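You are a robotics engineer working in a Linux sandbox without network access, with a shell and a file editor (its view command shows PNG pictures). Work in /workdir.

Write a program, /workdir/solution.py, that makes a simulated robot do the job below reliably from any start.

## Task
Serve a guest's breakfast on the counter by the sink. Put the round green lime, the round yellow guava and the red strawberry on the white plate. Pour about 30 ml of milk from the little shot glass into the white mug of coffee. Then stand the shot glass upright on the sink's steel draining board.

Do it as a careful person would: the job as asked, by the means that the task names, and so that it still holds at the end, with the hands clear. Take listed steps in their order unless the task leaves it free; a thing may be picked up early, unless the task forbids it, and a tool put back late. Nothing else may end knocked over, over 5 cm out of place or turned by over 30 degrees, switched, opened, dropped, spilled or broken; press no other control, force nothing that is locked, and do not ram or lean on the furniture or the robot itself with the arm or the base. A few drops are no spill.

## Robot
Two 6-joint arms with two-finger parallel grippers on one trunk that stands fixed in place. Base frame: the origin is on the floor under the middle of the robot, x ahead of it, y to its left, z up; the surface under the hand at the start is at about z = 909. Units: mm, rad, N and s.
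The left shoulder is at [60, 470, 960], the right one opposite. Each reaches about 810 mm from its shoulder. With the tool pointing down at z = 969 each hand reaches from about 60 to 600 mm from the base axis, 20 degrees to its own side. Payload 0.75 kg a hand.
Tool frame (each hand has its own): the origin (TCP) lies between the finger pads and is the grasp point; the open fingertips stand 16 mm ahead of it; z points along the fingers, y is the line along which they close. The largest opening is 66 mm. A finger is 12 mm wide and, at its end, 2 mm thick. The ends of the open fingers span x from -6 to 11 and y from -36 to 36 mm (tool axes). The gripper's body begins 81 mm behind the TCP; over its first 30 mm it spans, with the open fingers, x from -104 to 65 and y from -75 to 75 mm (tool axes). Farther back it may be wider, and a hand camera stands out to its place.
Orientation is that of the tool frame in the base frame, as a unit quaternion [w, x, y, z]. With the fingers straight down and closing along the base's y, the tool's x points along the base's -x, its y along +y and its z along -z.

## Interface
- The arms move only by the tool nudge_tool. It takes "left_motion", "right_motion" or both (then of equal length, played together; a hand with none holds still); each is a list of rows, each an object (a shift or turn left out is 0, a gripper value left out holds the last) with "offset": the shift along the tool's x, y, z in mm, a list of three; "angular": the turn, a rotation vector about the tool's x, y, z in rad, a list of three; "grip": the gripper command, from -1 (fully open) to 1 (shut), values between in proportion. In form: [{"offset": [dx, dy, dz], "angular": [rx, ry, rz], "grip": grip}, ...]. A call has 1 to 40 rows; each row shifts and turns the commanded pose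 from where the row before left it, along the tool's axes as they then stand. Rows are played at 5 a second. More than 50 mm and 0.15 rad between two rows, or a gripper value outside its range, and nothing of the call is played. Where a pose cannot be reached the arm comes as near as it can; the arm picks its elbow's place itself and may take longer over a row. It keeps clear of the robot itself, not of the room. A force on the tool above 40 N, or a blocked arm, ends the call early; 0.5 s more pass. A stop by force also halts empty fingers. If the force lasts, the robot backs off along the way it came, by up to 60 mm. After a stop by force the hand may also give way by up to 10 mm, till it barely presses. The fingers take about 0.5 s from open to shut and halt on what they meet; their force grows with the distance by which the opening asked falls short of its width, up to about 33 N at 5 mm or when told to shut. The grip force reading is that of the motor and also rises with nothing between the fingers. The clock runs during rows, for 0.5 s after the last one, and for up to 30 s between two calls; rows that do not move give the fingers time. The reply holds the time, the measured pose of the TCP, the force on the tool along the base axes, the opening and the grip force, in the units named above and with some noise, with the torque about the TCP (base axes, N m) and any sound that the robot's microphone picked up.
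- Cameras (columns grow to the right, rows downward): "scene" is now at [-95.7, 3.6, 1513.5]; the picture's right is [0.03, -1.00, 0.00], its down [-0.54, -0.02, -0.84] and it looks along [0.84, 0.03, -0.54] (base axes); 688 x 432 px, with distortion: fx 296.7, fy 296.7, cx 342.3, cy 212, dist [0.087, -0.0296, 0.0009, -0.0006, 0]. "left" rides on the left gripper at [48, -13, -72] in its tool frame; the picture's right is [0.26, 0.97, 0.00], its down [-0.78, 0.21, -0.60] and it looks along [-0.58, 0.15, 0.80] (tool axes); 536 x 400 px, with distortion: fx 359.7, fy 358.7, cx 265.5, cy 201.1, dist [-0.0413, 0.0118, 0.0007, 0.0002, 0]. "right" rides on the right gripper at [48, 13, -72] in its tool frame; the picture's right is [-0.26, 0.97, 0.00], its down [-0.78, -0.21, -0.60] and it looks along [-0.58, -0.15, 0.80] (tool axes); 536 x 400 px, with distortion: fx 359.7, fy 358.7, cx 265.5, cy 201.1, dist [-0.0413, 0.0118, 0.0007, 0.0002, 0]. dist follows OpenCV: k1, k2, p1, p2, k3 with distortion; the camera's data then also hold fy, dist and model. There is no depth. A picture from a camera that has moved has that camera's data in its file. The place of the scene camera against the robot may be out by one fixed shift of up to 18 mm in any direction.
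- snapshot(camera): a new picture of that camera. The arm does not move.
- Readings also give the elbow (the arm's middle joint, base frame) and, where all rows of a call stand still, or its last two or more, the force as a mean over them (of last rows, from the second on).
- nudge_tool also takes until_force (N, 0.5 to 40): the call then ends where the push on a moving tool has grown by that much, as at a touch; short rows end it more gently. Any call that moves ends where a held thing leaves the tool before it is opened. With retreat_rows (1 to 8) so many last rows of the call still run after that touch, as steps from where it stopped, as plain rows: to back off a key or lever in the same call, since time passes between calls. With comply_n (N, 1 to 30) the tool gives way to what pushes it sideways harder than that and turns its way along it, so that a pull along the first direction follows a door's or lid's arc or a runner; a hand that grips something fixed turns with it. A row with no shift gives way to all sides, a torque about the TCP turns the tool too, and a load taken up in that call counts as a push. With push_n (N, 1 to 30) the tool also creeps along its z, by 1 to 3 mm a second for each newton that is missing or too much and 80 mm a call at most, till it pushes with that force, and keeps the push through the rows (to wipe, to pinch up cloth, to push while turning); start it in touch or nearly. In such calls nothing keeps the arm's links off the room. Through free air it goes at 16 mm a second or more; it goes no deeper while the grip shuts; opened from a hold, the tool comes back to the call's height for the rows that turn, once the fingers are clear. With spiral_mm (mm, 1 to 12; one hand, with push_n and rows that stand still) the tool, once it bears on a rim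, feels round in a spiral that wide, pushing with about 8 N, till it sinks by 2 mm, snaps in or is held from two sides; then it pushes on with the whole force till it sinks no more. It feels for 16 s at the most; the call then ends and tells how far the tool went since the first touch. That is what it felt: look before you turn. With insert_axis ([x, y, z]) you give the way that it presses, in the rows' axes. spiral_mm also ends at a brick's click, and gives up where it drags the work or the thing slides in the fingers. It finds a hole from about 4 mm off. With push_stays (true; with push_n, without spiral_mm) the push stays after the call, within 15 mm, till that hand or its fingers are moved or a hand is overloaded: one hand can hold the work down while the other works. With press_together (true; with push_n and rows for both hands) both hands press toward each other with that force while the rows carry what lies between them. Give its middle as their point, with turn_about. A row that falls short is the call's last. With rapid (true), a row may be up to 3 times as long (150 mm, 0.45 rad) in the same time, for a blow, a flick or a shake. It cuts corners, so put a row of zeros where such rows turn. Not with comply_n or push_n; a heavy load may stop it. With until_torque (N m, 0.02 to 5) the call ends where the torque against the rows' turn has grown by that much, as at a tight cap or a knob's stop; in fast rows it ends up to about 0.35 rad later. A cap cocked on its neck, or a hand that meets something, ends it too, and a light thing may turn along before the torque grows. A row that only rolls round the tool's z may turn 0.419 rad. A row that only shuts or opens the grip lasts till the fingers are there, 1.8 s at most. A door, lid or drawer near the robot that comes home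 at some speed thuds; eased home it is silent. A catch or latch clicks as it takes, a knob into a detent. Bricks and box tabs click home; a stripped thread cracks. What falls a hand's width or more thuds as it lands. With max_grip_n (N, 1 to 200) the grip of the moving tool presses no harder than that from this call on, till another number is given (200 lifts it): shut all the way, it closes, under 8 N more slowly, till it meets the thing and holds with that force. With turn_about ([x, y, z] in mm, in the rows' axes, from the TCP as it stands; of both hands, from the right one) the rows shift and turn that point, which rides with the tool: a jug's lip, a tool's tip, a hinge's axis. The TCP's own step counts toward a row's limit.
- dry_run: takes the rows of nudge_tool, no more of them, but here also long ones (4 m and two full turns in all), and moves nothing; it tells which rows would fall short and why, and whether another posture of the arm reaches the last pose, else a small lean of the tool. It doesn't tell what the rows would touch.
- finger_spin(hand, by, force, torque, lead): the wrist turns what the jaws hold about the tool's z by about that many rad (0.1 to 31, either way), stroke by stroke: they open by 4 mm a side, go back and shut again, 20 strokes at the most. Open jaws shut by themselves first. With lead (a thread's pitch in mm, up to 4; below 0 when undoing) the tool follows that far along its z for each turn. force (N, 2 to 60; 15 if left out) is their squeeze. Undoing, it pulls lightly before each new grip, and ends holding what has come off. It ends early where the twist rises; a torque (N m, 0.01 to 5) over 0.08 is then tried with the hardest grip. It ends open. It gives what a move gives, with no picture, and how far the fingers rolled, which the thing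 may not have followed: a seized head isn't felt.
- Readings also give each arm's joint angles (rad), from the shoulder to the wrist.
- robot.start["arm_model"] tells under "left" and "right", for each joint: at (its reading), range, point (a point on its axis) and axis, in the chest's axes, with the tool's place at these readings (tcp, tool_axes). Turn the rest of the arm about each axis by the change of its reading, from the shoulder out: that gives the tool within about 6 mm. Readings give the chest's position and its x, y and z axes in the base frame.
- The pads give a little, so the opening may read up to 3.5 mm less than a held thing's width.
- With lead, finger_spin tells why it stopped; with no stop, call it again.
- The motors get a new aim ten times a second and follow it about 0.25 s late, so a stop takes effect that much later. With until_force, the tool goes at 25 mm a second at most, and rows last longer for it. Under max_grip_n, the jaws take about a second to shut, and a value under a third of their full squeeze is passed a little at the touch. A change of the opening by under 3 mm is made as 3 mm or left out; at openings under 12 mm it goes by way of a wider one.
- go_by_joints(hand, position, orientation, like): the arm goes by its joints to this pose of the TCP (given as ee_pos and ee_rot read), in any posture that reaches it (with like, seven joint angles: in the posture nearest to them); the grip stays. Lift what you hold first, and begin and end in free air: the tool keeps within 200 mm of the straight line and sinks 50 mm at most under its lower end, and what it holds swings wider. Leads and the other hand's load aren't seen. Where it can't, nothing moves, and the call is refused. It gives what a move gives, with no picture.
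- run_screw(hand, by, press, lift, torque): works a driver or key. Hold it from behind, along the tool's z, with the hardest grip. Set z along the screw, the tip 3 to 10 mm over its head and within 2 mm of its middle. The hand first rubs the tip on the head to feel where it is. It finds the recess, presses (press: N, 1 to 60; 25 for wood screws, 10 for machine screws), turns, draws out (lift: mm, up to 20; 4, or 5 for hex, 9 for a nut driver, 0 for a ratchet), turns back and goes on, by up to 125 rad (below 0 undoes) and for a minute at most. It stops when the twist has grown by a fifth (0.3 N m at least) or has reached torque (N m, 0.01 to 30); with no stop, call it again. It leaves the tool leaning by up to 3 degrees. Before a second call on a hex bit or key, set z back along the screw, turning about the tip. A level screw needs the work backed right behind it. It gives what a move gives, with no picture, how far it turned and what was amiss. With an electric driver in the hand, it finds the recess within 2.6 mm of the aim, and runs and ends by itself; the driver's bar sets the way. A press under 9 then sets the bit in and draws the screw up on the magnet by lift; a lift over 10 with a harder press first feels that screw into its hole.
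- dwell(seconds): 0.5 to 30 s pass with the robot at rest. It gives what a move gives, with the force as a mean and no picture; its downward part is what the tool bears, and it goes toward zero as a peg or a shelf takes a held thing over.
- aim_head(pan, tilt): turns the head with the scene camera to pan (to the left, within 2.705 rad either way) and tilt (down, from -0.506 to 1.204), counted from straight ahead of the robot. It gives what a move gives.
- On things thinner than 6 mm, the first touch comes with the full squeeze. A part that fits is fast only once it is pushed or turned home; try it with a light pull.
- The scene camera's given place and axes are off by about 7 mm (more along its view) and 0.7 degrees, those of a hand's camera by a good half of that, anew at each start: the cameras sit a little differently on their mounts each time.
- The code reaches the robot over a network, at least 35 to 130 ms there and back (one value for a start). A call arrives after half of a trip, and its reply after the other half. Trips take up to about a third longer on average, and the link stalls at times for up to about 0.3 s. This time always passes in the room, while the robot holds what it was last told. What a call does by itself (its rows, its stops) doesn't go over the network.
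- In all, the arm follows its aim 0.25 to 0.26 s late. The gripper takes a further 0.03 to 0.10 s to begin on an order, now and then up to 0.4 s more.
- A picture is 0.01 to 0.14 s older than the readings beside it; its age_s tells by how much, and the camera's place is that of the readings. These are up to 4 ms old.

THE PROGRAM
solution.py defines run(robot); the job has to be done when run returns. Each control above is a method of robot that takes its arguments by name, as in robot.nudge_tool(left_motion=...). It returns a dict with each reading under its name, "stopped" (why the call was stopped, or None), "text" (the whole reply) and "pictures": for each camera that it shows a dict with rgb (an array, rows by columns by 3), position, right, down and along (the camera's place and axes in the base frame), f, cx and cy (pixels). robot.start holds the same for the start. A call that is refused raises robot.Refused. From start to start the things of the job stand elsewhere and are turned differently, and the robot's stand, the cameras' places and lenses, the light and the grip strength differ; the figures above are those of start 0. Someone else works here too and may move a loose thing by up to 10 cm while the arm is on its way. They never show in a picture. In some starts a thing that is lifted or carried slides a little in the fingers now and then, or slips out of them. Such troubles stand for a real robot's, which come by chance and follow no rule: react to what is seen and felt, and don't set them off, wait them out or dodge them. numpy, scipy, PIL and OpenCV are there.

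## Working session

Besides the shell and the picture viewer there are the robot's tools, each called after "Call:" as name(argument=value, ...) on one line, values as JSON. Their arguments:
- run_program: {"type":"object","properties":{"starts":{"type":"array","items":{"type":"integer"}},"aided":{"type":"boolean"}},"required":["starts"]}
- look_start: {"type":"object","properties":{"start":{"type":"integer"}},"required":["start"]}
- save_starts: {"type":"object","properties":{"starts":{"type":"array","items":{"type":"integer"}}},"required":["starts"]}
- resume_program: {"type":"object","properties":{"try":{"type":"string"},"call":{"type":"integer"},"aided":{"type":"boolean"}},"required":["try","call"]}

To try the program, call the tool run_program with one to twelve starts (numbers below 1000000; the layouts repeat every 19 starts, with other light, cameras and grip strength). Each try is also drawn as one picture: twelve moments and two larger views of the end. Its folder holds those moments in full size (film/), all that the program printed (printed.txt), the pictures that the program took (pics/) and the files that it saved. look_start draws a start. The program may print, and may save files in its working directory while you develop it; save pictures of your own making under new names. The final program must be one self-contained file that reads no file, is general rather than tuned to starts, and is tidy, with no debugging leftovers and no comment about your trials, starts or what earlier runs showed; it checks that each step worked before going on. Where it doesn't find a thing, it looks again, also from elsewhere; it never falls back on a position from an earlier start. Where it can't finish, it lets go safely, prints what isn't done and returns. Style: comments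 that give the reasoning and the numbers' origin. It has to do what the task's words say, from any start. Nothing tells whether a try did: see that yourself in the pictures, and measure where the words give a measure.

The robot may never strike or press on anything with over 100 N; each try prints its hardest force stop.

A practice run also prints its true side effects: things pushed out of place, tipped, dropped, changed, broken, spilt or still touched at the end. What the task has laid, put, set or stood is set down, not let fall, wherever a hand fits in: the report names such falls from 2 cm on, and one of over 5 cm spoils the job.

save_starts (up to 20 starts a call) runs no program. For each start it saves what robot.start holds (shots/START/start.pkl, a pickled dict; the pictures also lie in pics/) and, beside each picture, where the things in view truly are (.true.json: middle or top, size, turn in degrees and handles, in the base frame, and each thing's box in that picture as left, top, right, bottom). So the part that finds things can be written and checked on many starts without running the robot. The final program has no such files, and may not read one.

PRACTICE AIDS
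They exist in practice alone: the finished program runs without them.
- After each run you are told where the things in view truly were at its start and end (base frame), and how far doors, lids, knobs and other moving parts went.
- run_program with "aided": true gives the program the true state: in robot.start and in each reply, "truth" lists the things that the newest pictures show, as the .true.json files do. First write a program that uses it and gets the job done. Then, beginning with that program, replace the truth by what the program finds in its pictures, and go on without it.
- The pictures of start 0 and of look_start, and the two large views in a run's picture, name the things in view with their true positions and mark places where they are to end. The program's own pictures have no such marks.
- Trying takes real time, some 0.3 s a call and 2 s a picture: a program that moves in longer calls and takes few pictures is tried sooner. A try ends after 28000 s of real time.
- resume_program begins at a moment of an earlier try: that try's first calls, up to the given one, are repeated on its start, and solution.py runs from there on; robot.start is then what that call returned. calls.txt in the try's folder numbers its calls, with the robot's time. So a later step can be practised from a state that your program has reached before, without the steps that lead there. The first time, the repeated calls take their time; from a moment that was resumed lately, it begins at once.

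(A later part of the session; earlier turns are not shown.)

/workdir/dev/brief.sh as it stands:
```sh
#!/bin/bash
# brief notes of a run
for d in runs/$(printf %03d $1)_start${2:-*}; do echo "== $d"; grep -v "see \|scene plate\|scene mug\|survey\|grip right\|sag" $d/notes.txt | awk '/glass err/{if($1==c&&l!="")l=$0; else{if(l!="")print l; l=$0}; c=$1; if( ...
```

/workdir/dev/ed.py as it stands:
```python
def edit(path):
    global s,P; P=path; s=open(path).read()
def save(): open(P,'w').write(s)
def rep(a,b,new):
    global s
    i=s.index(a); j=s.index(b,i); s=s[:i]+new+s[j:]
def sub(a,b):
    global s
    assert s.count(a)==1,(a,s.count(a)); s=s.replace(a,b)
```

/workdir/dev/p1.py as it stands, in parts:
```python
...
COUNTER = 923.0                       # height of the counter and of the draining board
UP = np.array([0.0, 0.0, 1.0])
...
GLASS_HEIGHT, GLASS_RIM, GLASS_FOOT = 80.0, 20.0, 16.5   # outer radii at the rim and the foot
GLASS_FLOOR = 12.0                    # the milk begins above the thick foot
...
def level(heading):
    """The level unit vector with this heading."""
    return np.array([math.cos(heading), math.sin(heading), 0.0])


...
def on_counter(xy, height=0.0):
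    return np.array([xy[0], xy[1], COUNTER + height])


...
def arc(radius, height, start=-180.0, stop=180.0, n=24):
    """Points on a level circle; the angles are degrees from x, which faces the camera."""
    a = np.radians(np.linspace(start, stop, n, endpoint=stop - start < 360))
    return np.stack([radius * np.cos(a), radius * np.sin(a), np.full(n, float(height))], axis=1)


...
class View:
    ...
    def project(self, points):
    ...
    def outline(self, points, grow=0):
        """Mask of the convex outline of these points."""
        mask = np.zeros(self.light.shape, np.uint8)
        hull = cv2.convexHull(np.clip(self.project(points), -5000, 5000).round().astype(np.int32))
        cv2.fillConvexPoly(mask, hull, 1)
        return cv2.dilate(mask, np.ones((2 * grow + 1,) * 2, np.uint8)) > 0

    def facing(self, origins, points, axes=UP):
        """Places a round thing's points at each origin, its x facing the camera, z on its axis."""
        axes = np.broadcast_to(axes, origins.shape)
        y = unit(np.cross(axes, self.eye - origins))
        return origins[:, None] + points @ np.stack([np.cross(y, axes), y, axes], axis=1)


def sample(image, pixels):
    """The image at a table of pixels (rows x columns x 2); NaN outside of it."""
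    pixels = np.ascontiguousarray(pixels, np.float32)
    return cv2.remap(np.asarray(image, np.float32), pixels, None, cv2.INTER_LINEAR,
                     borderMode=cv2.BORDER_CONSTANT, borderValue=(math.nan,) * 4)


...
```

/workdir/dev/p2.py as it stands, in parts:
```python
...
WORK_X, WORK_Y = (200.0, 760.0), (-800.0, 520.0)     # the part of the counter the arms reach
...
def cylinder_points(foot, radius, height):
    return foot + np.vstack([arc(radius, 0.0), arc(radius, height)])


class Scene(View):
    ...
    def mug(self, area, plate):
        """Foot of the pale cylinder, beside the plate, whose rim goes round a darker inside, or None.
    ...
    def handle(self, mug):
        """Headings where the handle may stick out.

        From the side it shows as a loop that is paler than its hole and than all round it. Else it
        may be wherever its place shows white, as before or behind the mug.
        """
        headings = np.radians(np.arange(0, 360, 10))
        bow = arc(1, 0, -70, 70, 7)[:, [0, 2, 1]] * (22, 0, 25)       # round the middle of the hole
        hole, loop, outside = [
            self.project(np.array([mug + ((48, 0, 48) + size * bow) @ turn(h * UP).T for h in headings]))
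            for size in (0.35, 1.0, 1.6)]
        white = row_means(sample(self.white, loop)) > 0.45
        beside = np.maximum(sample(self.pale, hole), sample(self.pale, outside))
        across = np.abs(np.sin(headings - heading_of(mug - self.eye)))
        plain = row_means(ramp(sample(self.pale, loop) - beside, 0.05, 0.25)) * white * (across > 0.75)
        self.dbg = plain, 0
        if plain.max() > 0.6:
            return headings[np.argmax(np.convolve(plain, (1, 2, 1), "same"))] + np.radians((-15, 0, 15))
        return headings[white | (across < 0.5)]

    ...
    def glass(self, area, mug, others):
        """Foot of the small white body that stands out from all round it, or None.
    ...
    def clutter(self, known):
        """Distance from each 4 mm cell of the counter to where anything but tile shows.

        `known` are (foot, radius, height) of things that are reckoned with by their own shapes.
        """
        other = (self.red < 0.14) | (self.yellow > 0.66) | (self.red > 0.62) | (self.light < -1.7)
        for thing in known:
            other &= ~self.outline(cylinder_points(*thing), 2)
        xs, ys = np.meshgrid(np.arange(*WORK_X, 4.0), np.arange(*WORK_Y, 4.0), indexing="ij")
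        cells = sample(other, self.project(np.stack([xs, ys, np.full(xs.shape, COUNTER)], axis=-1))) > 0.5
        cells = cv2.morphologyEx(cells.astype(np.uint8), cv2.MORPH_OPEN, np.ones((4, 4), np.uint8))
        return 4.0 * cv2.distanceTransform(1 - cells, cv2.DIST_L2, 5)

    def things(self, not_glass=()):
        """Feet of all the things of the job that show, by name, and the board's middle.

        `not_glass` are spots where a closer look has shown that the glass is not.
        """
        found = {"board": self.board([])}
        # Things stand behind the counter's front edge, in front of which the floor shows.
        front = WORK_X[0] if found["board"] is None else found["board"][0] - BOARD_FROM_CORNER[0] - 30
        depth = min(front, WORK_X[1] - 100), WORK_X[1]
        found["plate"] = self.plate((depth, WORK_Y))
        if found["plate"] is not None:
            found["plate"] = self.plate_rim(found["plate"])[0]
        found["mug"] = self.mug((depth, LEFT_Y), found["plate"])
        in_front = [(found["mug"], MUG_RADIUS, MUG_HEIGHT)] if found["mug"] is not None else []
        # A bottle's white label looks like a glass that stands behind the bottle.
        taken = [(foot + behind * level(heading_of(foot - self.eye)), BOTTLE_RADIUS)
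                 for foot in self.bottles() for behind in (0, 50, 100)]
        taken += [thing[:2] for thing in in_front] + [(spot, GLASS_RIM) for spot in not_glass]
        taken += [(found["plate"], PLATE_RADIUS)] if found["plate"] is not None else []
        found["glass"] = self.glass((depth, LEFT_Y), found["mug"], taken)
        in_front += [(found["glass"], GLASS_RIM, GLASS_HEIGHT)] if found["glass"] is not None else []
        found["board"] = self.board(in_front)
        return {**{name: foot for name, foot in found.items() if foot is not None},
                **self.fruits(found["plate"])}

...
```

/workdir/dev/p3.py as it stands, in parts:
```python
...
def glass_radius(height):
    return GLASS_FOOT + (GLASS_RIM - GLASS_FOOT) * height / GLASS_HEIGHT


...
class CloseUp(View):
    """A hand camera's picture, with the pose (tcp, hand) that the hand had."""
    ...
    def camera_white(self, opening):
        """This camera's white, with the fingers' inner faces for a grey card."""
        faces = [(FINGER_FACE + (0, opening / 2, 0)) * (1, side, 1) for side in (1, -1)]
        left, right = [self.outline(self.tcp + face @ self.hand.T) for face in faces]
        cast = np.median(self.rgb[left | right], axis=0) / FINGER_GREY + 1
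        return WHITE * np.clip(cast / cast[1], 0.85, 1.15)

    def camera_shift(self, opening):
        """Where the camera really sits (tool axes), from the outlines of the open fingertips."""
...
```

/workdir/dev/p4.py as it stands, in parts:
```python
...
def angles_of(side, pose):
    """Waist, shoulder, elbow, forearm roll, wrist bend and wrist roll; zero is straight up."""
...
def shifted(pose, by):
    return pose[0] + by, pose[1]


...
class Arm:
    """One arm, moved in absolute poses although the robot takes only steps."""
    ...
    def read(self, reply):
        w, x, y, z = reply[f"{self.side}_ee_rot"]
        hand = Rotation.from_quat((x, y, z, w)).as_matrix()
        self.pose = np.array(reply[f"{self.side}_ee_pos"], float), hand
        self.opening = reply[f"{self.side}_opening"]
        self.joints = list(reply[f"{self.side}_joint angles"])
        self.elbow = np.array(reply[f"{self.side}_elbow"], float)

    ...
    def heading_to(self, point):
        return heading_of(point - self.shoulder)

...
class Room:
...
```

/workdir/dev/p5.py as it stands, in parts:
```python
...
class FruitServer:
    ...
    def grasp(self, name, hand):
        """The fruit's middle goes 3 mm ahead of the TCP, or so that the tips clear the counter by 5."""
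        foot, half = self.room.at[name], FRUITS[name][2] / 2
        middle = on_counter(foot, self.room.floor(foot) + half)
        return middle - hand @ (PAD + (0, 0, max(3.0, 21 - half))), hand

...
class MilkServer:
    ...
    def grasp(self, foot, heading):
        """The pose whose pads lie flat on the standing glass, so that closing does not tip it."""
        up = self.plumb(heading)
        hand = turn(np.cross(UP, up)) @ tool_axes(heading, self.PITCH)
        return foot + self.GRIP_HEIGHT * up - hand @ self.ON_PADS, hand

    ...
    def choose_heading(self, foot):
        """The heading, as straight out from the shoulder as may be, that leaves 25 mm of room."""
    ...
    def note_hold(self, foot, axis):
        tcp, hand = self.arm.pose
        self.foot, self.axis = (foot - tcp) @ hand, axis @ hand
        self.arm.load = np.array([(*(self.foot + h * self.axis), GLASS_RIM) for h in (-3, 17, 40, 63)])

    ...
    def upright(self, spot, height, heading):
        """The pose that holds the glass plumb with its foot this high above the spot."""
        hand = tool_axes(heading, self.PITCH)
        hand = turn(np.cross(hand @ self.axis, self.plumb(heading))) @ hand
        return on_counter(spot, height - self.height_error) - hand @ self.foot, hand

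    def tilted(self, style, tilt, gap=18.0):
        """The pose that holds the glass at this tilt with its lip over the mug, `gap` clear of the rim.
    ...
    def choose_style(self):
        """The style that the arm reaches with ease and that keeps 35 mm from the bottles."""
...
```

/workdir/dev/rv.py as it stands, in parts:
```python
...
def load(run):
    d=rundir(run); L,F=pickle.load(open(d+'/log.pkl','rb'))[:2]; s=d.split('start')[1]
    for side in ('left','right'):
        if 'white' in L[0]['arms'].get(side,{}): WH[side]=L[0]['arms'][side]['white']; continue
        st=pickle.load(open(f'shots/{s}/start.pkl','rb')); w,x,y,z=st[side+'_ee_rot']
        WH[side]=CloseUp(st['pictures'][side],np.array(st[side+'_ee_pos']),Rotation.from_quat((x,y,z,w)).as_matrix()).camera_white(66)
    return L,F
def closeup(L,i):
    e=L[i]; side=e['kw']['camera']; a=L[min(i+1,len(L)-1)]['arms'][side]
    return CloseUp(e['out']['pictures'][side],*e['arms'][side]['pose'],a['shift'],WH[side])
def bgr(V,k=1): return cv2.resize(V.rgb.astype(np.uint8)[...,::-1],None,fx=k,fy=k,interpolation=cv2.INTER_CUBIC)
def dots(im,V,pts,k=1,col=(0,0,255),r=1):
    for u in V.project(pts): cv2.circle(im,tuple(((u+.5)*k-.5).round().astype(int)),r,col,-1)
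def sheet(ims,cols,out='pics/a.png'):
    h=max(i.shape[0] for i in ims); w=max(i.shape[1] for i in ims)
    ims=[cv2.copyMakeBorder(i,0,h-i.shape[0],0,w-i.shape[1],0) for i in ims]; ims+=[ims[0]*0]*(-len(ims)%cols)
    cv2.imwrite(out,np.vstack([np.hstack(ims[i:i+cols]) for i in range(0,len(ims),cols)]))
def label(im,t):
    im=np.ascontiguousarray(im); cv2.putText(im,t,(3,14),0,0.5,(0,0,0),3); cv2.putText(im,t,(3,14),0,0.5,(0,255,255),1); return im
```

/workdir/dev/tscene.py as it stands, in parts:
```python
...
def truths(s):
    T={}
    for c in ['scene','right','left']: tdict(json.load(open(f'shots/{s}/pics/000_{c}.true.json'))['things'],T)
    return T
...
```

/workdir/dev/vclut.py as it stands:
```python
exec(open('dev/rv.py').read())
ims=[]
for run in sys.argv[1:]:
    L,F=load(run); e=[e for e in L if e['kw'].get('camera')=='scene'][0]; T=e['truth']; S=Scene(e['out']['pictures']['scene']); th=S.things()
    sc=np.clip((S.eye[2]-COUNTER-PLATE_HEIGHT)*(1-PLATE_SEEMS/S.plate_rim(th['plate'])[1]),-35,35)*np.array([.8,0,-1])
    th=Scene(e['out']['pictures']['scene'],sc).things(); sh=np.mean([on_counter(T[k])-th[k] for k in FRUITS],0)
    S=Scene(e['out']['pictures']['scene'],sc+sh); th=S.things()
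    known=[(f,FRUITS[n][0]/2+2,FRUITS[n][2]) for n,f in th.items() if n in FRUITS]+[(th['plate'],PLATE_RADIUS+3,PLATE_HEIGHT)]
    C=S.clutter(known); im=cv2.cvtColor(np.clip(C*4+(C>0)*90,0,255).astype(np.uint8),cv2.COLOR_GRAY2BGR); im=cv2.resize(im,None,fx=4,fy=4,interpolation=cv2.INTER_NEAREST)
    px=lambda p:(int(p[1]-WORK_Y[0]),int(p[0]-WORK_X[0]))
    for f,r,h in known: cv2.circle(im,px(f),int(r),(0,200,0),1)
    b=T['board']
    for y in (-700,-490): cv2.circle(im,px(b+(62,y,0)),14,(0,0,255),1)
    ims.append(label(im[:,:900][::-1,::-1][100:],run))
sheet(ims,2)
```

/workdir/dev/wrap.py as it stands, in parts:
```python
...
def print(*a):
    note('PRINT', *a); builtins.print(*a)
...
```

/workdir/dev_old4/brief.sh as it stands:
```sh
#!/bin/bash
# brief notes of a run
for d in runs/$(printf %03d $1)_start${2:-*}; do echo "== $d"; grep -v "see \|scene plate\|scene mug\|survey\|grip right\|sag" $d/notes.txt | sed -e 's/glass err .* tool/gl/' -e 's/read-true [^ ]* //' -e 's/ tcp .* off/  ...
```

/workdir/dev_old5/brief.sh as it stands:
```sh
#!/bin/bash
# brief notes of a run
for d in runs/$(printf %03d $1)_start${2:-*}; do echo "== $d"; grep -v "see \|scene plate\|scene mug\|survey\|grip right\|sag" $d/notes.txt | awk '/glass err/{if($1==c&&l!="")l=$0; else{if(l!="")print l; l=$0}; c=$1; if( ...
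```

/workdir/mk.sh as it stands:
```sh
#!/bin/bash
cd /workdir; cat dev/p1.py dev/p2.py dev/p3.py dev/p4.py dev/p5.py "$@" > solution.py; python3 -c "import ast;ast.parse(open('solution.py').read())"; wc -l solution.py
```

```bash
cd /workdir && cp -r dev dev_old6 && cat > /tmp/e.py <<'EOF'
exec(open('dev/ed.py').read())
edit('dev/p2.py')
sub("        self.dbg = plain, 0\n","")
rep("        other = (self.red < 0.14) | (self.yellow > 0.66)","    def things(self",'''        def cells(mask):
            return (sample(mask, self.project(grid)) > 0.5).astype(np.uint8)
        xs, ys = np.meshgrid(np.arange(*WORK_X, 4.0), np.arange(*WORK_Y, 4.0), indexing="ij")
        grid = np.stack([xs, ys, np.full(xs.shape, COUNTER)], axis=-1)
        other = (self.red < 0.14) | (self.yellow > 0.66) | (self.red > 0.62) | (self.light < -1.7)
        hidden, own = np.zeros_like(other), np.zeros(xs.shape, bool)
        for foot, radius, height in known:
            hidden |= self.outline(cylinder_points(foot, radius, height), 2)
            own |= np.linalg.norm(grid - foot, axis=-1) < radius + 8
        taken = cv2.morphologyEx(cells(other & ~hidden), cv2.MORPH_OPEN, np.ones((6, 4), np.uint8))
        # What shows on both sides of a known thing, up to 100 mm apart, goes on behind it.
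        taken |= cv2.morphologyEx(taken, cv2.MORPH_CLOSE, np.ones((1, 25), np.uint8)) & cells(hidden) & ~own
        # The hot plate's body and dials overhang its feet, by 12 mm toward the robot.
        taken = cv2.dilate(taken, np.ones((4, 1), np.uint8), anchor=(0, 0))
        return 4.0 * cv2.distanceTransform(1 - taken, cv2.DIST_L2, 5)

''')
save()
EOF
python3 /tmp/e.py && ./mk.sh && cat dev/rv.py | head -30 && python3 dev/vclut.py 38.59 38.55 34.52 33.49 33.46 34.50
```

```text
1675 solution.py
"""helpers to revisit logged runs"""
import sys
_argv=sys.argv; exec(open('dev/tscene.py').read().split("if __name__")[0]); exec(''.join(open(f'dev/p{i}.py').read() for i in (3,4,5)))
import pickle
def rundir(run):
    r,_,s=str(run).partition('.'); return sorted(glob.glob(f'runs/{int(r):03d}_start{s or chr(42)}'))[0]
WH={}
def load(run):
    d=rundir(run); L,F=pickle.load(open(d+'/log.pkl','rb'))[:2]; s=d.split('start')[1]
    for side in ('left','right'):
        if 'white' in L[0]['arms'].get(side,{}): WH[side]=L[0]['arms'][side]['white']; continue
        st=pickle.load(open(f'shots/{s}/start.pkl','rb')); w,x,y,z=st[side+'_ee_rot']
        WH[side]=CloseUp(st['pictures'][side],np.array(st[side+'_ee_pos']),Rotation.from_quat((x,y,z,w)).as_matrix()).camera_white(66)
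    return L,F
def closeup(L,i):
    e=L[i]; side=e['kw']['camera']; a=L[min(i+1,len(L)-1)]['arms'][side]
    return CloseUp(e['out']['pictures'][side],*e['arms'][side]['pose'],a['shift'],WH[side])
def bgr(V,k=1): return cv2.resize(V.rgb.astype(np.uint8)[...,::-1],None,fx=k,fy=k,interpolation=cv2.INTER_CUBIC)
def dots(im,V,pts,k=1,col=(0,0,255),r=1):
    for u in V.project(pts): cv2.circle(im,tuple(((u+.5)*k-.5).round().astype(int)),r,col,-1)
def sheet(ims,cols,out='pics/a.png'):
    h=max(i.shape[0] for i in ims); w=max(i.shape[1] for i in ims)
    ims=[cv2.copyMakeBorder(i,0,h-i.shape[0],0,w-i.shape[1],0) for i in ims]; ims+=[ims[0]*0]*(-len(ims)%cols)
    cv2.imwrite(out,np.vstack([np.hstack(ims[i:i+cols]) for i in range(0,len(ims),cols)]))
def label(im,t):
    im=np.ascontiguousarray(im); cv2.putText(im,t,(3,14),0,0.5,(0,0,0),3); cv2.putText(im,t,(3,14),0,0.5,(0,255,255),1); return im
```

View /workdir/pics/a.png

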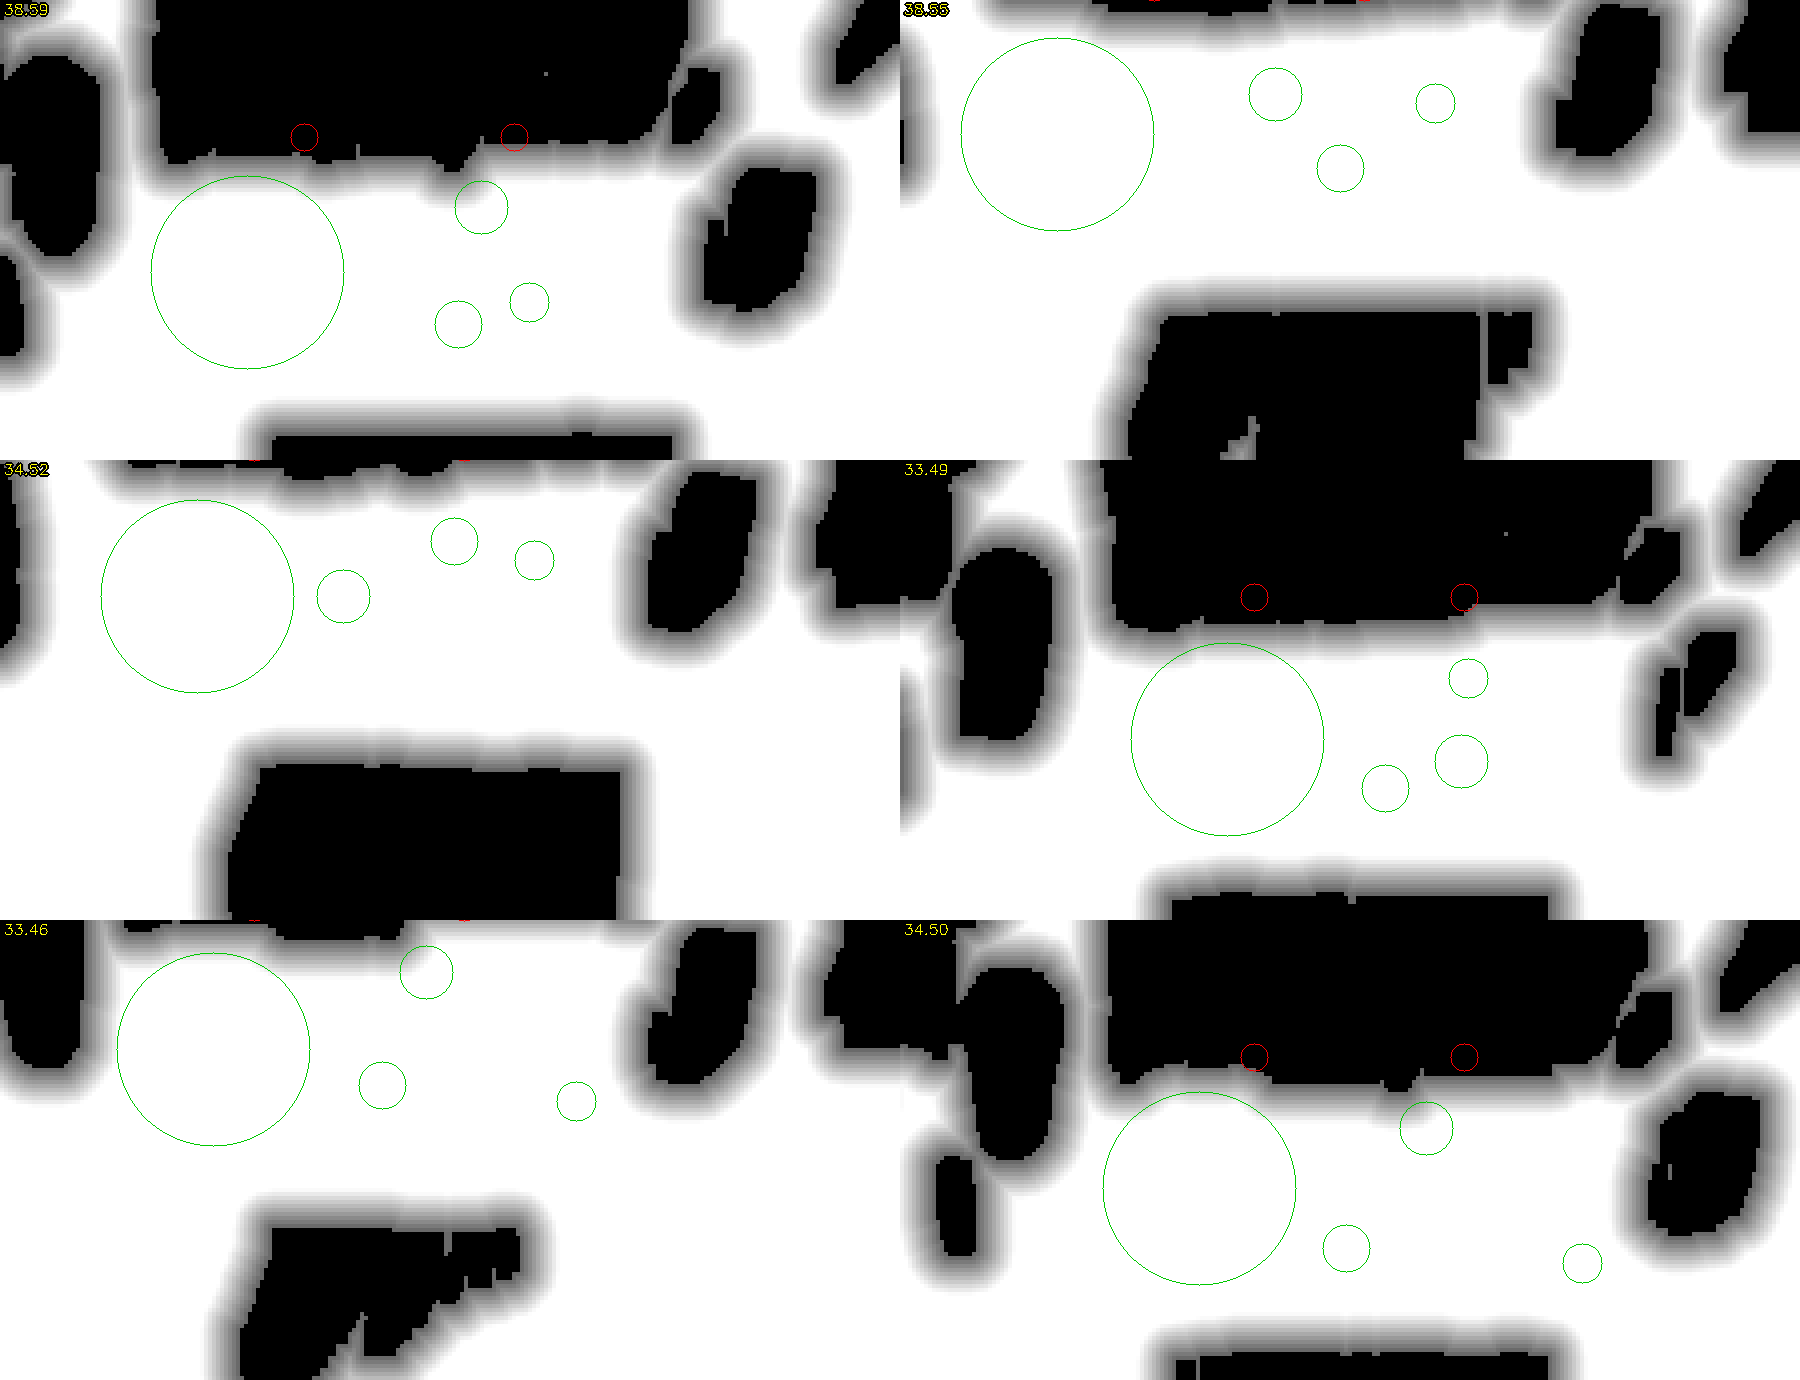

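```bash
cd /workdir && cat > dev/tstretch.py <<'EOF'
exec(open('dev/rv.py').read())
class Fake:
    class Refused(Exception): pass
    def __init__(s,d): s.start=d
for s in range(19):
    d=pickle.load(open(f'shots/{s}/start.pkl','rb')); R=Fake(d); room=Room(); L=Arm(R,'left'); T=truths(s)
    room.at={k:on_counter(T[k]) for k in ('mug','glass','plate','board')}; room.bottles=[on_counter(T['board'])+o for o in((95,-88,0),(102,-163,0))]
    m=MilkServer(L,room,None); g=room.at['glass']; hd=m.choose_heading(g); p=m.grasp(g,hd); L.goal=L.pose=p; del room.at['glass']; L.opening=34; m.note_hold(g,UP)
    m.style=m.choose_style(); mug=room.at['mug']; e=lambda p:angles_of('left',p)[2]
    print(s,'board',room.at['board'][:2].round(),'mug',mug[:2].round(),'glass',g[:2].round(),'sw %.0f %.0f %d %.0f'%(math.degrees(hd-L.heading_to(g)),math.degrees(m.style[0]-L.heading_to(mug)),m.style[1],math.degrees(m.style[2])),
      'elbow grasp %.2f up130 %.2f | hov130 %.2f 146 %.2f in20 %.2f | tip %.2f'%(e(p),e(shifted(p,130*UP)),e(m.upright(mug,130,m.style[0])),e(m.upright(mug,146,m.style[0])),e(m.upright(mug-20*level(L.heading_to(mug)),146,m.style[0])),min(e(m.tilted(m.style,t)) for t in np.radians(range(0,81,5)))))
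EOF
python3 dev/tstretch.py
```

```text
0 board [460. 285.] mug [487.  21.] glass [426. 158.] sw 0 10 -1 5 elbow grasp 1.82 up130 1.50 | hov130 0.80 146 0.72 in20 0.86 | tip 0.65
1 board [410. 285.] mug [369.  29.] glass [405. 150.] sw 0 0 1 5 elbow grasp 1.86 up130 1.54 | hov130 1.26 146 1.21 in20 1.30 | tip 1.21
2 board [460. 285.] mug [448.  32.] glass [320.  84.] sw 0 0 -1 5 elbow grasp 1.87 up130 1.56 | hov130 1.03 146 0.97 in20 1.08 | tip 0.95
3 board [410. 335.] mug [415.  83.] glass [285. 178.] sw 0 0 -1 5 elbow grasp 2.20 up130 1.85 | hov130 1.32 146 1.27 in20 1.35 | tip 1.27
4 board [510. 235.] mug [429.  -7.] glass [389.  77.] sw 0 0 1 5 elbow grasp 1.69 up130 1.38 | hov130 0.92 146 0.86 in20 0.98 | tip 0.82
5 board [410. 235.] mug [361. -11.] glass [361.  84.] sw 0 0 1 5 elbow grasp 1.78 up130 1.47 | hov130 1.12 146 1.07 in20 1.17 | tip 1.06
6 board [510. 235.] mug [492. -47.] glass [383.  10.] sw 0 0 1 -5 elbow grasp 1.48 up130 1.15 | hov130 0.17 146 0.00 in20 0.39 | tip 0.49
7 board [460. 335.] mug [366. 111.] glass [420. 208.] sw -10 0 1 5 elbow grasp 1.94 up130 1.61 | hov130 1.53 146 1.48 in20 1.55 | tip 1.50
8 board [610. 335.] mug [548.  52.] glass [594. 164.] sw 0 0 1 5 elbow grasp 1.21 up130 0.84 | hov130 0.63 146 0.53 in20 0.72 | tip 0.45
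9 board [460. 285.] mug [438.  50.] glass [388. 159.] sw 0 0 -1 5 elbow grasp 1.92 up130 1.60 | hov130 1.14 146 1.08 in20 1.18 | tip 1.07
10 board [510. 335.] mug [427.  98.] glass [457. 207.] sw 0 0 1 5 elbow grasp 1.83 up130 1.52 | hov130 1.33 146 1.28 in20 1.36 | tip 1.28
11 board [460. 235.] mug [421. -11.] glass [337. 104.] sw 0 0 1 5 elbow grasp 1.90 up130 1.58 | hov130 0.93 146 0.86 in20 0.99 | tip 0.83
12 board [460. 235.] mug [450. -18.] glass [330.  35.] sw 0 0 -1 5 elbow grasp 1.69 up130 1.38 | hov130 0.77 146 0.70 in20 0.85 | tip 0.65
13 board [610. 335.] mug [560.  89.] glass [578. 185.] sw -20 0 1 5 elbow grasp 1.28 up130 0.93 | hov130 0.74 146 0.66 in20 0.82 | tip 0.60
14 board [610. 335.] mug [497. 116.] glass [614. 179.] sw -20 0 1 5 elbow grasp 1.09 up130 0.68 | hov130 1.15 146 1.09 in20 1.19 | tip 1.08
15 board [460. 285.] mug [437. 129.] glass [349.  73.] sw 20 0 -1 5 elbow grasp 1.73 up130 1.41 | hov130 1.39 146 1.34 in20 1.42 | tip 1.35
16 board [610. 335.] mug [517.  73.] glass [588. 200.] sw 0 0 1 5 elbow grasp 1.33 up130 0.98 | hov130 0.91 146 0.84 in20 0.97 | tip 0.81
17 board [610. 335.] mug [555. 196.] glass [500. 100.] sw 30 0 -1 5 elbow grasp 1.30 up130 0.94 | hov130 1.14 146 1.08 in20 1.18 | tip 1.07
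18 board [410. 235.] mug [399. -19.] glass [353.  93.] sw 0 0 -1 5 elbow grasp 1.83 up130 1.51 | hov130 0.97 146 0.91 in20 1.02 | tip 0.88
```

```bash
cd /workdir && W=130 dev/brief.sh 38 55 | head -60
```

```text
== runs/038_start55
 65 gl o+104 y-13 h-55 sw+3-1 fit 0.82 tilt 0 level 68.75
 68 gl o+41 y+5 h-26 sw-0-2 fit 0.81 tilt 0 level 69.0
 73 gl o-2 y+1 h+0 sw+2-0 fit 0.78 tilt 0 level 69.5
 74 grip left 0 34.8 off [-0.2,-0.1,-2.3] F [0.0,0.0,-0.0]
 75 grip left 0 34.2 off [-0.3,-0.1,-2.3] F [3.0,-3.0,1.0]
 77 gl o-3 y-0 h-11 sw+0+1 fit 0.43 | o-6 y-1 h-12 sw+14+1 fit 0.72 tilt 15 level 72.75
 77 PRINT Trying again with the glass: it does not sit in the fingers as it was taken.
 79 TEXT stopped in row 2 (left hand): the force on the tool passed its limit at 40 N (the readings are from after the stop); the 
 79 PRINT Trying again with the glass: the left arm stopped: stopped in row 2 (left hand): the force on the tool passed its limit 
 80 PRINT Trying again with the glass: the left arm refused a move: it found no way there; nothing moved.
 81 PRINT Trying again with the glass: the left arm refused a move: it found no way there; nothing moved.
 82 PRINT Trying again with the glass: the left arm refused a move: it found no way there; nothing moved.
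 83 PRINT Trying again with the glass: the left arm refused a move: it found no way there; nothing moved.
 84 PRINT Trying again with the glass: the left arm refused a move: it found no way there; nothing moved.
 85 PRINT Trying again with the glass: the left arm refused a move: it found no way there; nothing moved.
 86 PRINT Giving up a step: the left arm refused a move: it found no way there; nothing moved.
 86 PRINT Giving up a step: the left hand is not empty.
 86 PRINT Not done: 0 ml of milk are poured, not 30; the glass is not seen standing on the draining board.
```

```bash
cd /workdir && cat dev/tslid.py; grep -h "glass err" runs/0{2,3}*/notes.txt | grep -E "o[-+][0-9] y" | awk '{for(i=1;i<=NF;i++) if($i=="tool"){print $(i+1),$(i+3),$(i+4),$(i+6),$(i+8)}}' | awk '{h=substr($2,2)+0; split(substr($3,3),a,/[+-]/); s=a[2]+0; if((h<-8||s>8)&&$4>0.5) print}' | sort | uniq | head -50; ls runs/037_start55/pics | tail -40 | tr '\n' ' '; cat runs/037_start55/printed.txt
```

```text
exec(open('dev/rv.py').read()); np.set_printoptions(linewidth=200,suppress=True,precision=1)
import itertools
CASES=[('25.44',79,(81,85)),('30.44',16,(18,22)),('30.44',48,(53,57)),('29.37',11,(13,17)),('26.36',27,(38,42)),('25.36',102,(113,123)),('25.42',None,None)]
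def hold(foot,ax):
    p=np.array([3,0,8.]); return 'h%.0f o%+.0f c%.0f'%((p-foot)@ax,(foot-p)@np.cross((0,1,0),ax),math.degrees(math.acos(-ax[2])))
ims=[]
for run,i0,calls in CASES:
    if i0 is None: continue
    L,F=load(run); f=[f for f in F if f['call']==i0][0]; foot,ax=(f['result'][0]-f['tcp'])@f['hand'],f['result'][1]@f['hand']
    dz=L[i0]['truth']['glass'][2]-f['tcp'][2]
    for i in calls:
        V=closeup(L,i); T=L[i]['truth']; out=f"{run}:{i+1} true slid {dz-(T['glass'][2]-V.tcp[2]):.0f} tilt {T['tilt']} was {hold(foot,ax)}"
        filled=22. if run[-2:]=='36' else 50.
        R=[V.glass(V.tcp+V.hand@(foot-down*ax),V.hand@ax,sp,filled) for down,sp in eval(sys.argv[1])]
        for r in R: out+=' | %s tilt %.0f fit %.2f'%(hold((r[0]-V.tcp)@V.hand,r[1]@V.hand),math.degrees(math.acos(r[1][2])),r[2])
        print(out); r=max(R,key=lambda r:r[2]); im=bgr(V,.8)
        for z in (GLASS_FLOOR,GLASS_HEIGHT): dots(im,V,V.facing(r[0][None],arc(glass_radius(z),z,n=40),r[1])[0],.8)
        ims.append(label(im,f'{run}:{i+1}'))
sheet(ims,4)
o-5 h-18 sw+8-1 0.66 9
o-5 h-19 sw+10-2 0.53 1
o-6 h-12 sw+14+1 0.72 15
o-6 h-18 sw+10-2 0.55 1
182_left.json 182_left.png 186_left.json 186_left.png 190_left.json 190_left.png 194_left.json 194_left.png 211_scene.json 211_scene.png 213_scene.json 213_scene.png 215_scene.json 215_scene.png 221_scene.json 221_scene.png 223_scene.json 223_scene.png 225_scene.json 225_scene.png 231_scene.json 231_scene.png 233_scene.json 233_scene.png 235_scene.json 235_scene.png 241_scene.json 241_scene.png 243_scene.json 243_scene.png 245_scene.json 245_scene.png 251_scene.json 251_scene.png 253_scene.json 253_scene.png 255_scene.json 255_scene.png 261_scene.json 261_scene.png Looking for the guava again: the right arm stopped: stopped in row 1 (right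 hand): the held thing left the tool; the commanded pose is now the measured one.
Trying again with the glass: the milk's level is in doubt.
Trying again with the glass: the left arm stopped: stopped in row 1 (left hand): the force on the tool passed its limit at 40 N (the readings are from after the stop); the commanded pose is now the measured one.
Trying again with the glass: it does not sit in the fingers as it was taken.
Trying again with the glass: the mug does not show.
Trying again with the glass: the mug does not show.
Trying again with the glass: the mug does not show.
Trying again with the glass: the mug does not show.
Trying again with the glass: the mug does not show.
Not done: 8 ml of milk are poured, not 30; the glass is not seen standing on the draining board.
```

```bash
cd /workdir && cat dev/thold.py | head -30; ls runs/037_start55/pics | grep left.png | tr '\n' ' '; cat runs/037_start55/pics/182_left.json; sed -n 1,20p dev/tscene.py; grep -n "" runs/037_start55/calls.txt | sed -n '105,200p' | cut -c1-70 | awk '{printf "%s | ", $0} NR%3==0{print ""}'
```

```text
exec(open('dev/rv.py').read())
for d in sum([sorted(glob.glob(f'runs/{int(r):03d}_*')) for r in sys.argv[1:]],[]):
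    L,F=pickle.load(open(d+'/log.pkl','rb')); out=[]
    for f in F:
        if f['kind']!='glass': continue
        a=L[f['call']]['arms']['left']
        if a['opening']>50: 
            continue
        foot,ax,fit=f['result']; ft=(foot-f['tcp'])@f['hand']; ax=ax@f['hand']
        p=np.array([3,0,8.]); h=(p-ft)@ax; n=np.cross((0,1,0),ax)
        out.append('%.1f|h%.0f o%+.0f c%.0f'%(a['opening'],h,(ft-p)@n,math.degrees(math.acos(-ax[2]))))
    gf=[e['out']['left_grip_force'] for e in L if 'left_opening' in e['out'] and 27<e['out']['left_opening']<39]
    gr=[e['out']['right_grip_force'] for e in L if 'right_opening' in e['out'] and len(e['kw'].get('right_motion',[]))>1 and e['out']['right_opening']<47]
    print(d[5:],' '.join(out),'| gf',min(gf or [0]),'right',np.sort(gr)[:3])
000_left.png 101_left.png 104_left.png 112_left.png 115_left.png 120_left.png 123_left.png 130_left.png 135_left.png 144_left.png 173_left.png 177_left.png 182_left.png 186_left.png 190_left.png 194_left.png {"position": [423.4, 48.5, 995.9], "right": [-0.4969, 0.8585, -0.1273], "down": [0.0334, 0.1654, 0.9856], "along": [0.8672, 0.4854, -0.1109], "f": 359.7, "cx": 265.5, "cy": 201.1, "fy": 358.7, "dist": [-0.0413, 0.0118, 0.0007, 0.0002, 0], "model": "radial", "age_s": 0.091}import json,pickle,sys,time,glob
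exec(open('dev/p1.py').read()+open('dev/p2.py').read())
NAMES={'side plate':'plate','coffee mug':'mug','shot glass':'glass','draining board':'board'}
def tdict(things,T=None):
    T={} if T is None else T
    for t in things:
        if t['name']=='side plate' and 'top' not in t: continue
        n=NAMES.get(t['name'],t['name']); 
        if 'centre' not in t and 'top' not in t: continue
        T[n]=np.array(t.get('centre',t.get('top')))
        if 'yaw' in t: T[n+'_yaw']=t['yaw']
        if n=='mug': T[n]-=19*level(math.radians(t['yaw']))
    return T
def truths(s):
    T={}
    for c in ['scene','right','left']: tdict(json.load(open(f'shots/{s}/pics/000_{c}.true.json'))['things'],T)
    return T
if __name__=='__main__':
  for s in (map(int,sys.argv[1:]) if len(sys.argv)>1 else range(19)):
    d=pickle.load(open(f'shots/{s}/start.pkl','rb'));t0=time.time();S=Scene(d['pictures']['scene']);T=truths(s)
105:105 125.7 s nudge_tool | 106:106 125.8 s snapshot | 107:107 126.4 s snapshot | 
108:108 130.7 s nudge_tool | 109:109 132.1 s dwell | 110:110 136.3 s nudge_tool | 
111:111 137.9 s dwell | 112:112 138.0 s snapshot | 113:113 140.0 s nudge_tool | 
114:114 142.2 s nudge_tool | 115:115 144.0 s nudge_tool | 116:116 144.1 s snapshot | 
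117:117 145.4 s nudge_tool | 118:118 146.2 s nudge_tool | 119:119 147.1 s nudge_tool | 
120:120 147.8 s nudge_tool | 121:121 148.7 s nudge_tool | 122:122 149.5 s go_by_joints | 
123:123 150.3 s nudge_tool | 124:124 151.1 s nudge_tool | 125:125 151.2 s snapshot | 
126:126 152.6 s nudge_tool | 127:127 153.4 s nudge_tool | 128:128 154.2 s nudge_tool | 
129:129 155.2 s nudge_tool | 130:130 156.0 s nudge_tool | 131:131 157.5 s nudge_tool | 
132:132 158.3 s nudge_tool | 133:133 159.1 s nudge_tool | 134:134 160.1 s nudge_tool | 
135:135 160.9 s nudge_tool | 136:136 161.8 s nudge_tool | 137:137 162.7 s nudge_tool | 
138:138 163.5 s nudge_tool | 139:139 164.5 s nudge_tool | 140:140 165.3 s nudge_tool | 
141:141 166.1 s nudge_tool | 142:142 166.9 s nudge_tool | 143:143 167.7 s nudge_tool | 
144:144 169.0 s nudge_tool | 145:145 170.4 s nudge_tool | 146:146 172.5 s nudge_tool | 
147:147 175.2 s nudge_tool | 148:148 176.3 s aim_head | 149:149 176.4 s snapshot | 
150:150 179.6 s nudge_tool | 151:151 179.7 s snapshot | 152:152 181.8 s nudge_tool | 
153:153 182.6 s nudge_tool | 154:154 183.4 s nudge_tool | 155:155 183.6 s snapshot | 
156:156 185.7 s nudge_tool | 157:157 186.5 s nudge_tool | 158:158 187.3 s nudge_tool | 
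159:159 187.4 s snapshot | 160:160 191.2 s nudge_tool | 161:161 192.0 s nudge_tool | 
162:162 193.4 s nudge_tool | 163:163 193.5 s snapshot | 164:164 201.3 s nudge_tool | 
165:165 202.1 s nudge_tool | 166:166 202.2 s snapshot | 167:167 203.4 s nudge_tool | 
168:168 205.5 s nudge_tool | 169:169 207.6 s nudge_tool | 170:170 207.7 s snapshot | 
171:171 209.5 s nudge_tool | 172:172 210.3 s nudge_tool | 173:173 211.1 s nudge_tool | 
174:174 211.9 s nudge_tool | 175:175 212.7 s nudge_tool | 176:176 213.5 s nudge_tool | 
177:177 214.4 s nudge_tool | 178:178 215.2 s nudge_tool | 179:179 216.1 s nudge_tool | 
180:180 217.4 s nudge_tool | 181:181 218.4 s nudge_tool | 182:182 220.6 s nudge_tool | 
183:183 223.3 s nudge_tool | 184:184 224.4 s aim_head | 185:185 224.5 s snapshot | 
186:186 226.3 s aim_head | 187:187 226.4 s snapshot | 188:188 228.3 s aim_head | 
189:189 228.4 s snapshot | 190:190 230.2 s aim_head | 191:191 230.9 s nudge_tool | 
192:192 232.6 s nudge_tool | 193:193 233.6 s nudge_tool | 194:194 234.7 s aim_head | 
195:195 234.8 s snapshot | 196:196 236.5 s aim_head | 197:197 236.7 s snapshot | 
198:198 238.6 s aim_head | 199:199 238.7 s snapshot | 200:200 240.4 s aim_head | 
```

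```bash
cd /workdir && cat > dev/tslid2.py <<'EOF'
exec(open('dev/rv.py').read())
from PIL import Image
M=np.array([[0.26,0.97,0],[-0.78,0.21,-0.60],[-0.58,0.15,0.80]]).T
d0=pickle.load(open('shots/0/start.pkl','rb')); w,x,y,z=d0['left_ee_rot']; H0=Rotation.from_quat((x,y,z,w)).as_matrix(); p=d0['pictures']['left']
M=H0.T@np.stack([p['right'],p['down'],p['along']],1); OFF=(np.array(p['position'])-d0['left_ee_pos'])@H0
def pic(f):
    p=json.load(open(f+'.json')); p['rgb']=np.array(Image.open(f+'.png').convert('RGB'))
    hand=Rotation.from_matrix(np.stack([p['right'],p['down'],p['along']],1)@M.T).as_matrix(); return p,np.array(p['position'])-hand@OFF,hand
D='runs/037_start55/pics/'
white=CloseUp(*pic(D+'000_left')).camera_white(66); shift=max((CloseUp(*pic(D+n+'_left')).camera_shift(66) for n in('101','104','112')),key=lambda r:r[1])[0]
V=[(n,CloseUp(*pic(D+n+'_left'),shift,white),50. if n in('115','120','123') else 21.) for n in('115','120','123','130','135','186','190','194')]
for run,calls in [('25.44',(81,85)),('30.44',(18,22,53,57)),('29.37',(13,17)),('26.36',(38,42)),('25.36',(113,123)),('38.55',(76,))]:
    L,F=load(run); V+=[(f'{run}:{i}',closeup(L,i),21. if run[-2:]=='36' else 50.) for i in calls]
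def desc(v,r):
    m=(r[0]+47*r[1]-v.tcp)@v.hand-(3,0,5); at=r[1]@v.hand
    return 'o%+3.0f h%+3.0f sw%+3.0f %.2f'%(m@np.cross((0,1,0),at),m@at,math.degrees(math.asin(-at[2]))-45,r[2])
ims=[]
for n,v,filled in V:
    R=[]
    for down,sw,sp in eval(sys.argv[1]):
        a=math.radians(45+sw); ax=np.array([-math.cos(a),0,-math.sin(a)]); foot=np.array([3,0,5.])-(47+down)*ax
        R.append(v.glass(v.tcp+v.hand@foot,v.hand@ax,sp,filled))
    print('%-10s'%n,' | '.join(desc(v,r) for r in R)); r=max(R,key=lambda r:r[2]); im=bgr(v,.6)
    for z in (GLASS_FLOOR,GLASS_HEIGHT): dots(im,v,v.facing(r[0][None],arc(glass_radius(z),z,n=40),r[1])[0],.6)
    ims.append(label(im,n))
sheet(ims,6)
EOF
python3 dev/tslid2.py "[(0,0,(2,1.5,4,.06,.03)),(12,0,(3,1.5,10,.15,.03)),(12,8,(4,1.5,10,.2,.03)),(28,0,(3,1.5,10,.2,.03)),(28,12,(4,1.5,10,.2,.03))]"
```

```text
115        o -1 h +1 sw +2 0.81 | o -1 h +1 sw +2 0.81 | o -1 h +1 sw +2 0.81 | o -0 h +0 sw +0 0.66 | o +4 h-39 sw +6 0.43
120        o -0 h -1 sw +2 0.78 | o -0 h -1 sw +2 0.78 | o -0 h -1 sw +2 0.78 | o -0 h -1 sw +2 0.78 | o -1 h -2 sw +7 0.54
123        o -0 h -1 sw +1 0.73 | o +0 h -1 sw +1 0.73 | o +0 h -1 sw +1 0.73 | o -1 h -0 sw -0 0.59 | o -1 h -1 sw +2 0.70
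130        o +1 h -0 sw +8 0.39 | o +5 h-23 sw +7 0.47 | o -4 h -9 sw+28 0.82 | o -2 h-12 sw+27 0.55 | o -4 h-10 sw+28 0.78
135        o +4 h -7 sw +6 0.37 | o -2 h-10 sw+26 0.69 | o -2 h-11 sw+25 0.73 | o -2 h-10 sw+26 0.73 | o -1 h-28 sw+29 0.75
186        o -3 h -7 sw +1 0.71 | o -3 h -7 sw +1 0.72 | o -3 h -7 sw +1 0.71 | o +1 h-28 sw -0 0.58 | o +1 h-28 sw -0 0.58
190        o -6 h -6 sw +3 0.39 | o -2 h-10 sw +1 0.35 | o -7 h-31 sw+19 0.47 | o-10 h-29 sw+17 0.55 | o-10 h-29 sw+18 0.50
194        o -2 h -7 sw +3 0.32 | o -3 h-32 sw+11 0.46 | o-10 h-29 sw+18 0.58 | o-10 h-30 sw+18 0.64 | o-10 h-28 sw+17 0.64
25.44:81   o -4 h-12 sw +1 0.60 | o -4 h-12 sw +2 0.60 | o -4 h-12 sw +2 0.60 | o -1 h-22 sw -1 0.60 | o -3 h-15 sw+12 0.54
25.44:85   o -3 h -7 sw +1 0.45 | o +1 h-24 sw -2 0.59 | o +1 h-24 sw -2 0.59 | o +1 h-24 sw -2 0.59 | o +1 h-24 sw -2 0.59
30.44:18   o -3 h-12 sw +2 0.60 | o +2 h-13 sw -7 0.55 | o -3 h-12 sw +2 0.60 | o -0 h-23 sw -1 0.59 | o -0 h-23 sw -1 0.60
30.44:22   o -1 h -7 sw +1 0.44 | o +2 h-24 sw -1 0.60 | o +2 h-24 sw -1 0.60 | o +2 h-24 sw -1 0.60 | o +2 h-24 sw -1 0.60
30.44:53   o -3 h -4 sw +3 0.22 | o +1 h-25 sw -5 0.38 | o -7 h-45 sw +5 0.41 | o +2 h-29 sw -7 0.39 | o-11 h-30 sw+18 0.48
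30.44:57   o -3 h-15 sw +1 0.35 | o -4 h-15 sw +4 0.40 | o-10 h-18 sw +7 0.42 | o -0 h-46 sw -1 0.41 | o -5 h-19 sw +8 0.40
29.37:13   o +1 h-14 sw +2 0.51 | o -3 h-16 sw+12 0.60 | o -7 h-15 sw+12 0.69 | o -2 h-16 sw+12 0.60 | o -7 h-15 sw+12 0.69
29.37:17   o +1 h-12 sw -1 0.51 | o +2 h-12 sw -1 0.51 | o -2 h-16 sw+10 0.53 | o -5 h-27 sw+11 0.59 | o -8 h-13 sw+14 0.64
26.36:38   o -1 h +4 sw +9 0.51 | o -1 h +4 sw+10 0.52 | o -3 h +5 sw+12 0.60 | o +1 h-15 sw+11 0.46 | o +0 h-14 sw+12 0.47
26.36:42   o -1 h +3 sw +7 0.55 | o -2 h +3 sw +8 0.53 | o -4 h +4 sw+11 0.65 | o +0 h-24 sw+13 0.47 | o -0 h-17 sw+13 0.48
25.36:113  o +4 h +7 sw +9 0.70 | o +3 h +6 sw+11 0.73 | o +3 h +6 sw+11 0.73 | o +7 h-14 sw+12 0.55 | o +7 h-15 sw+12 0.56
25.36:123  o +3 h +7 sw+10 0.70 | o +3 h +7 sw+11 0.71 | o +3 h +7 sw+11 0.72 | o +7 h-12 sw+10 0.52 | o +4 h +7 sw +9 0.64
38.55:76   o +1 h-10 sw +1 0.43 | o -5 h-12 sw+12 0.64 | o -6 h-12 sw+14 0.72 | o -4 h-31 sw+15 0.59 | o -6 h-12 sw+14 0.72
```

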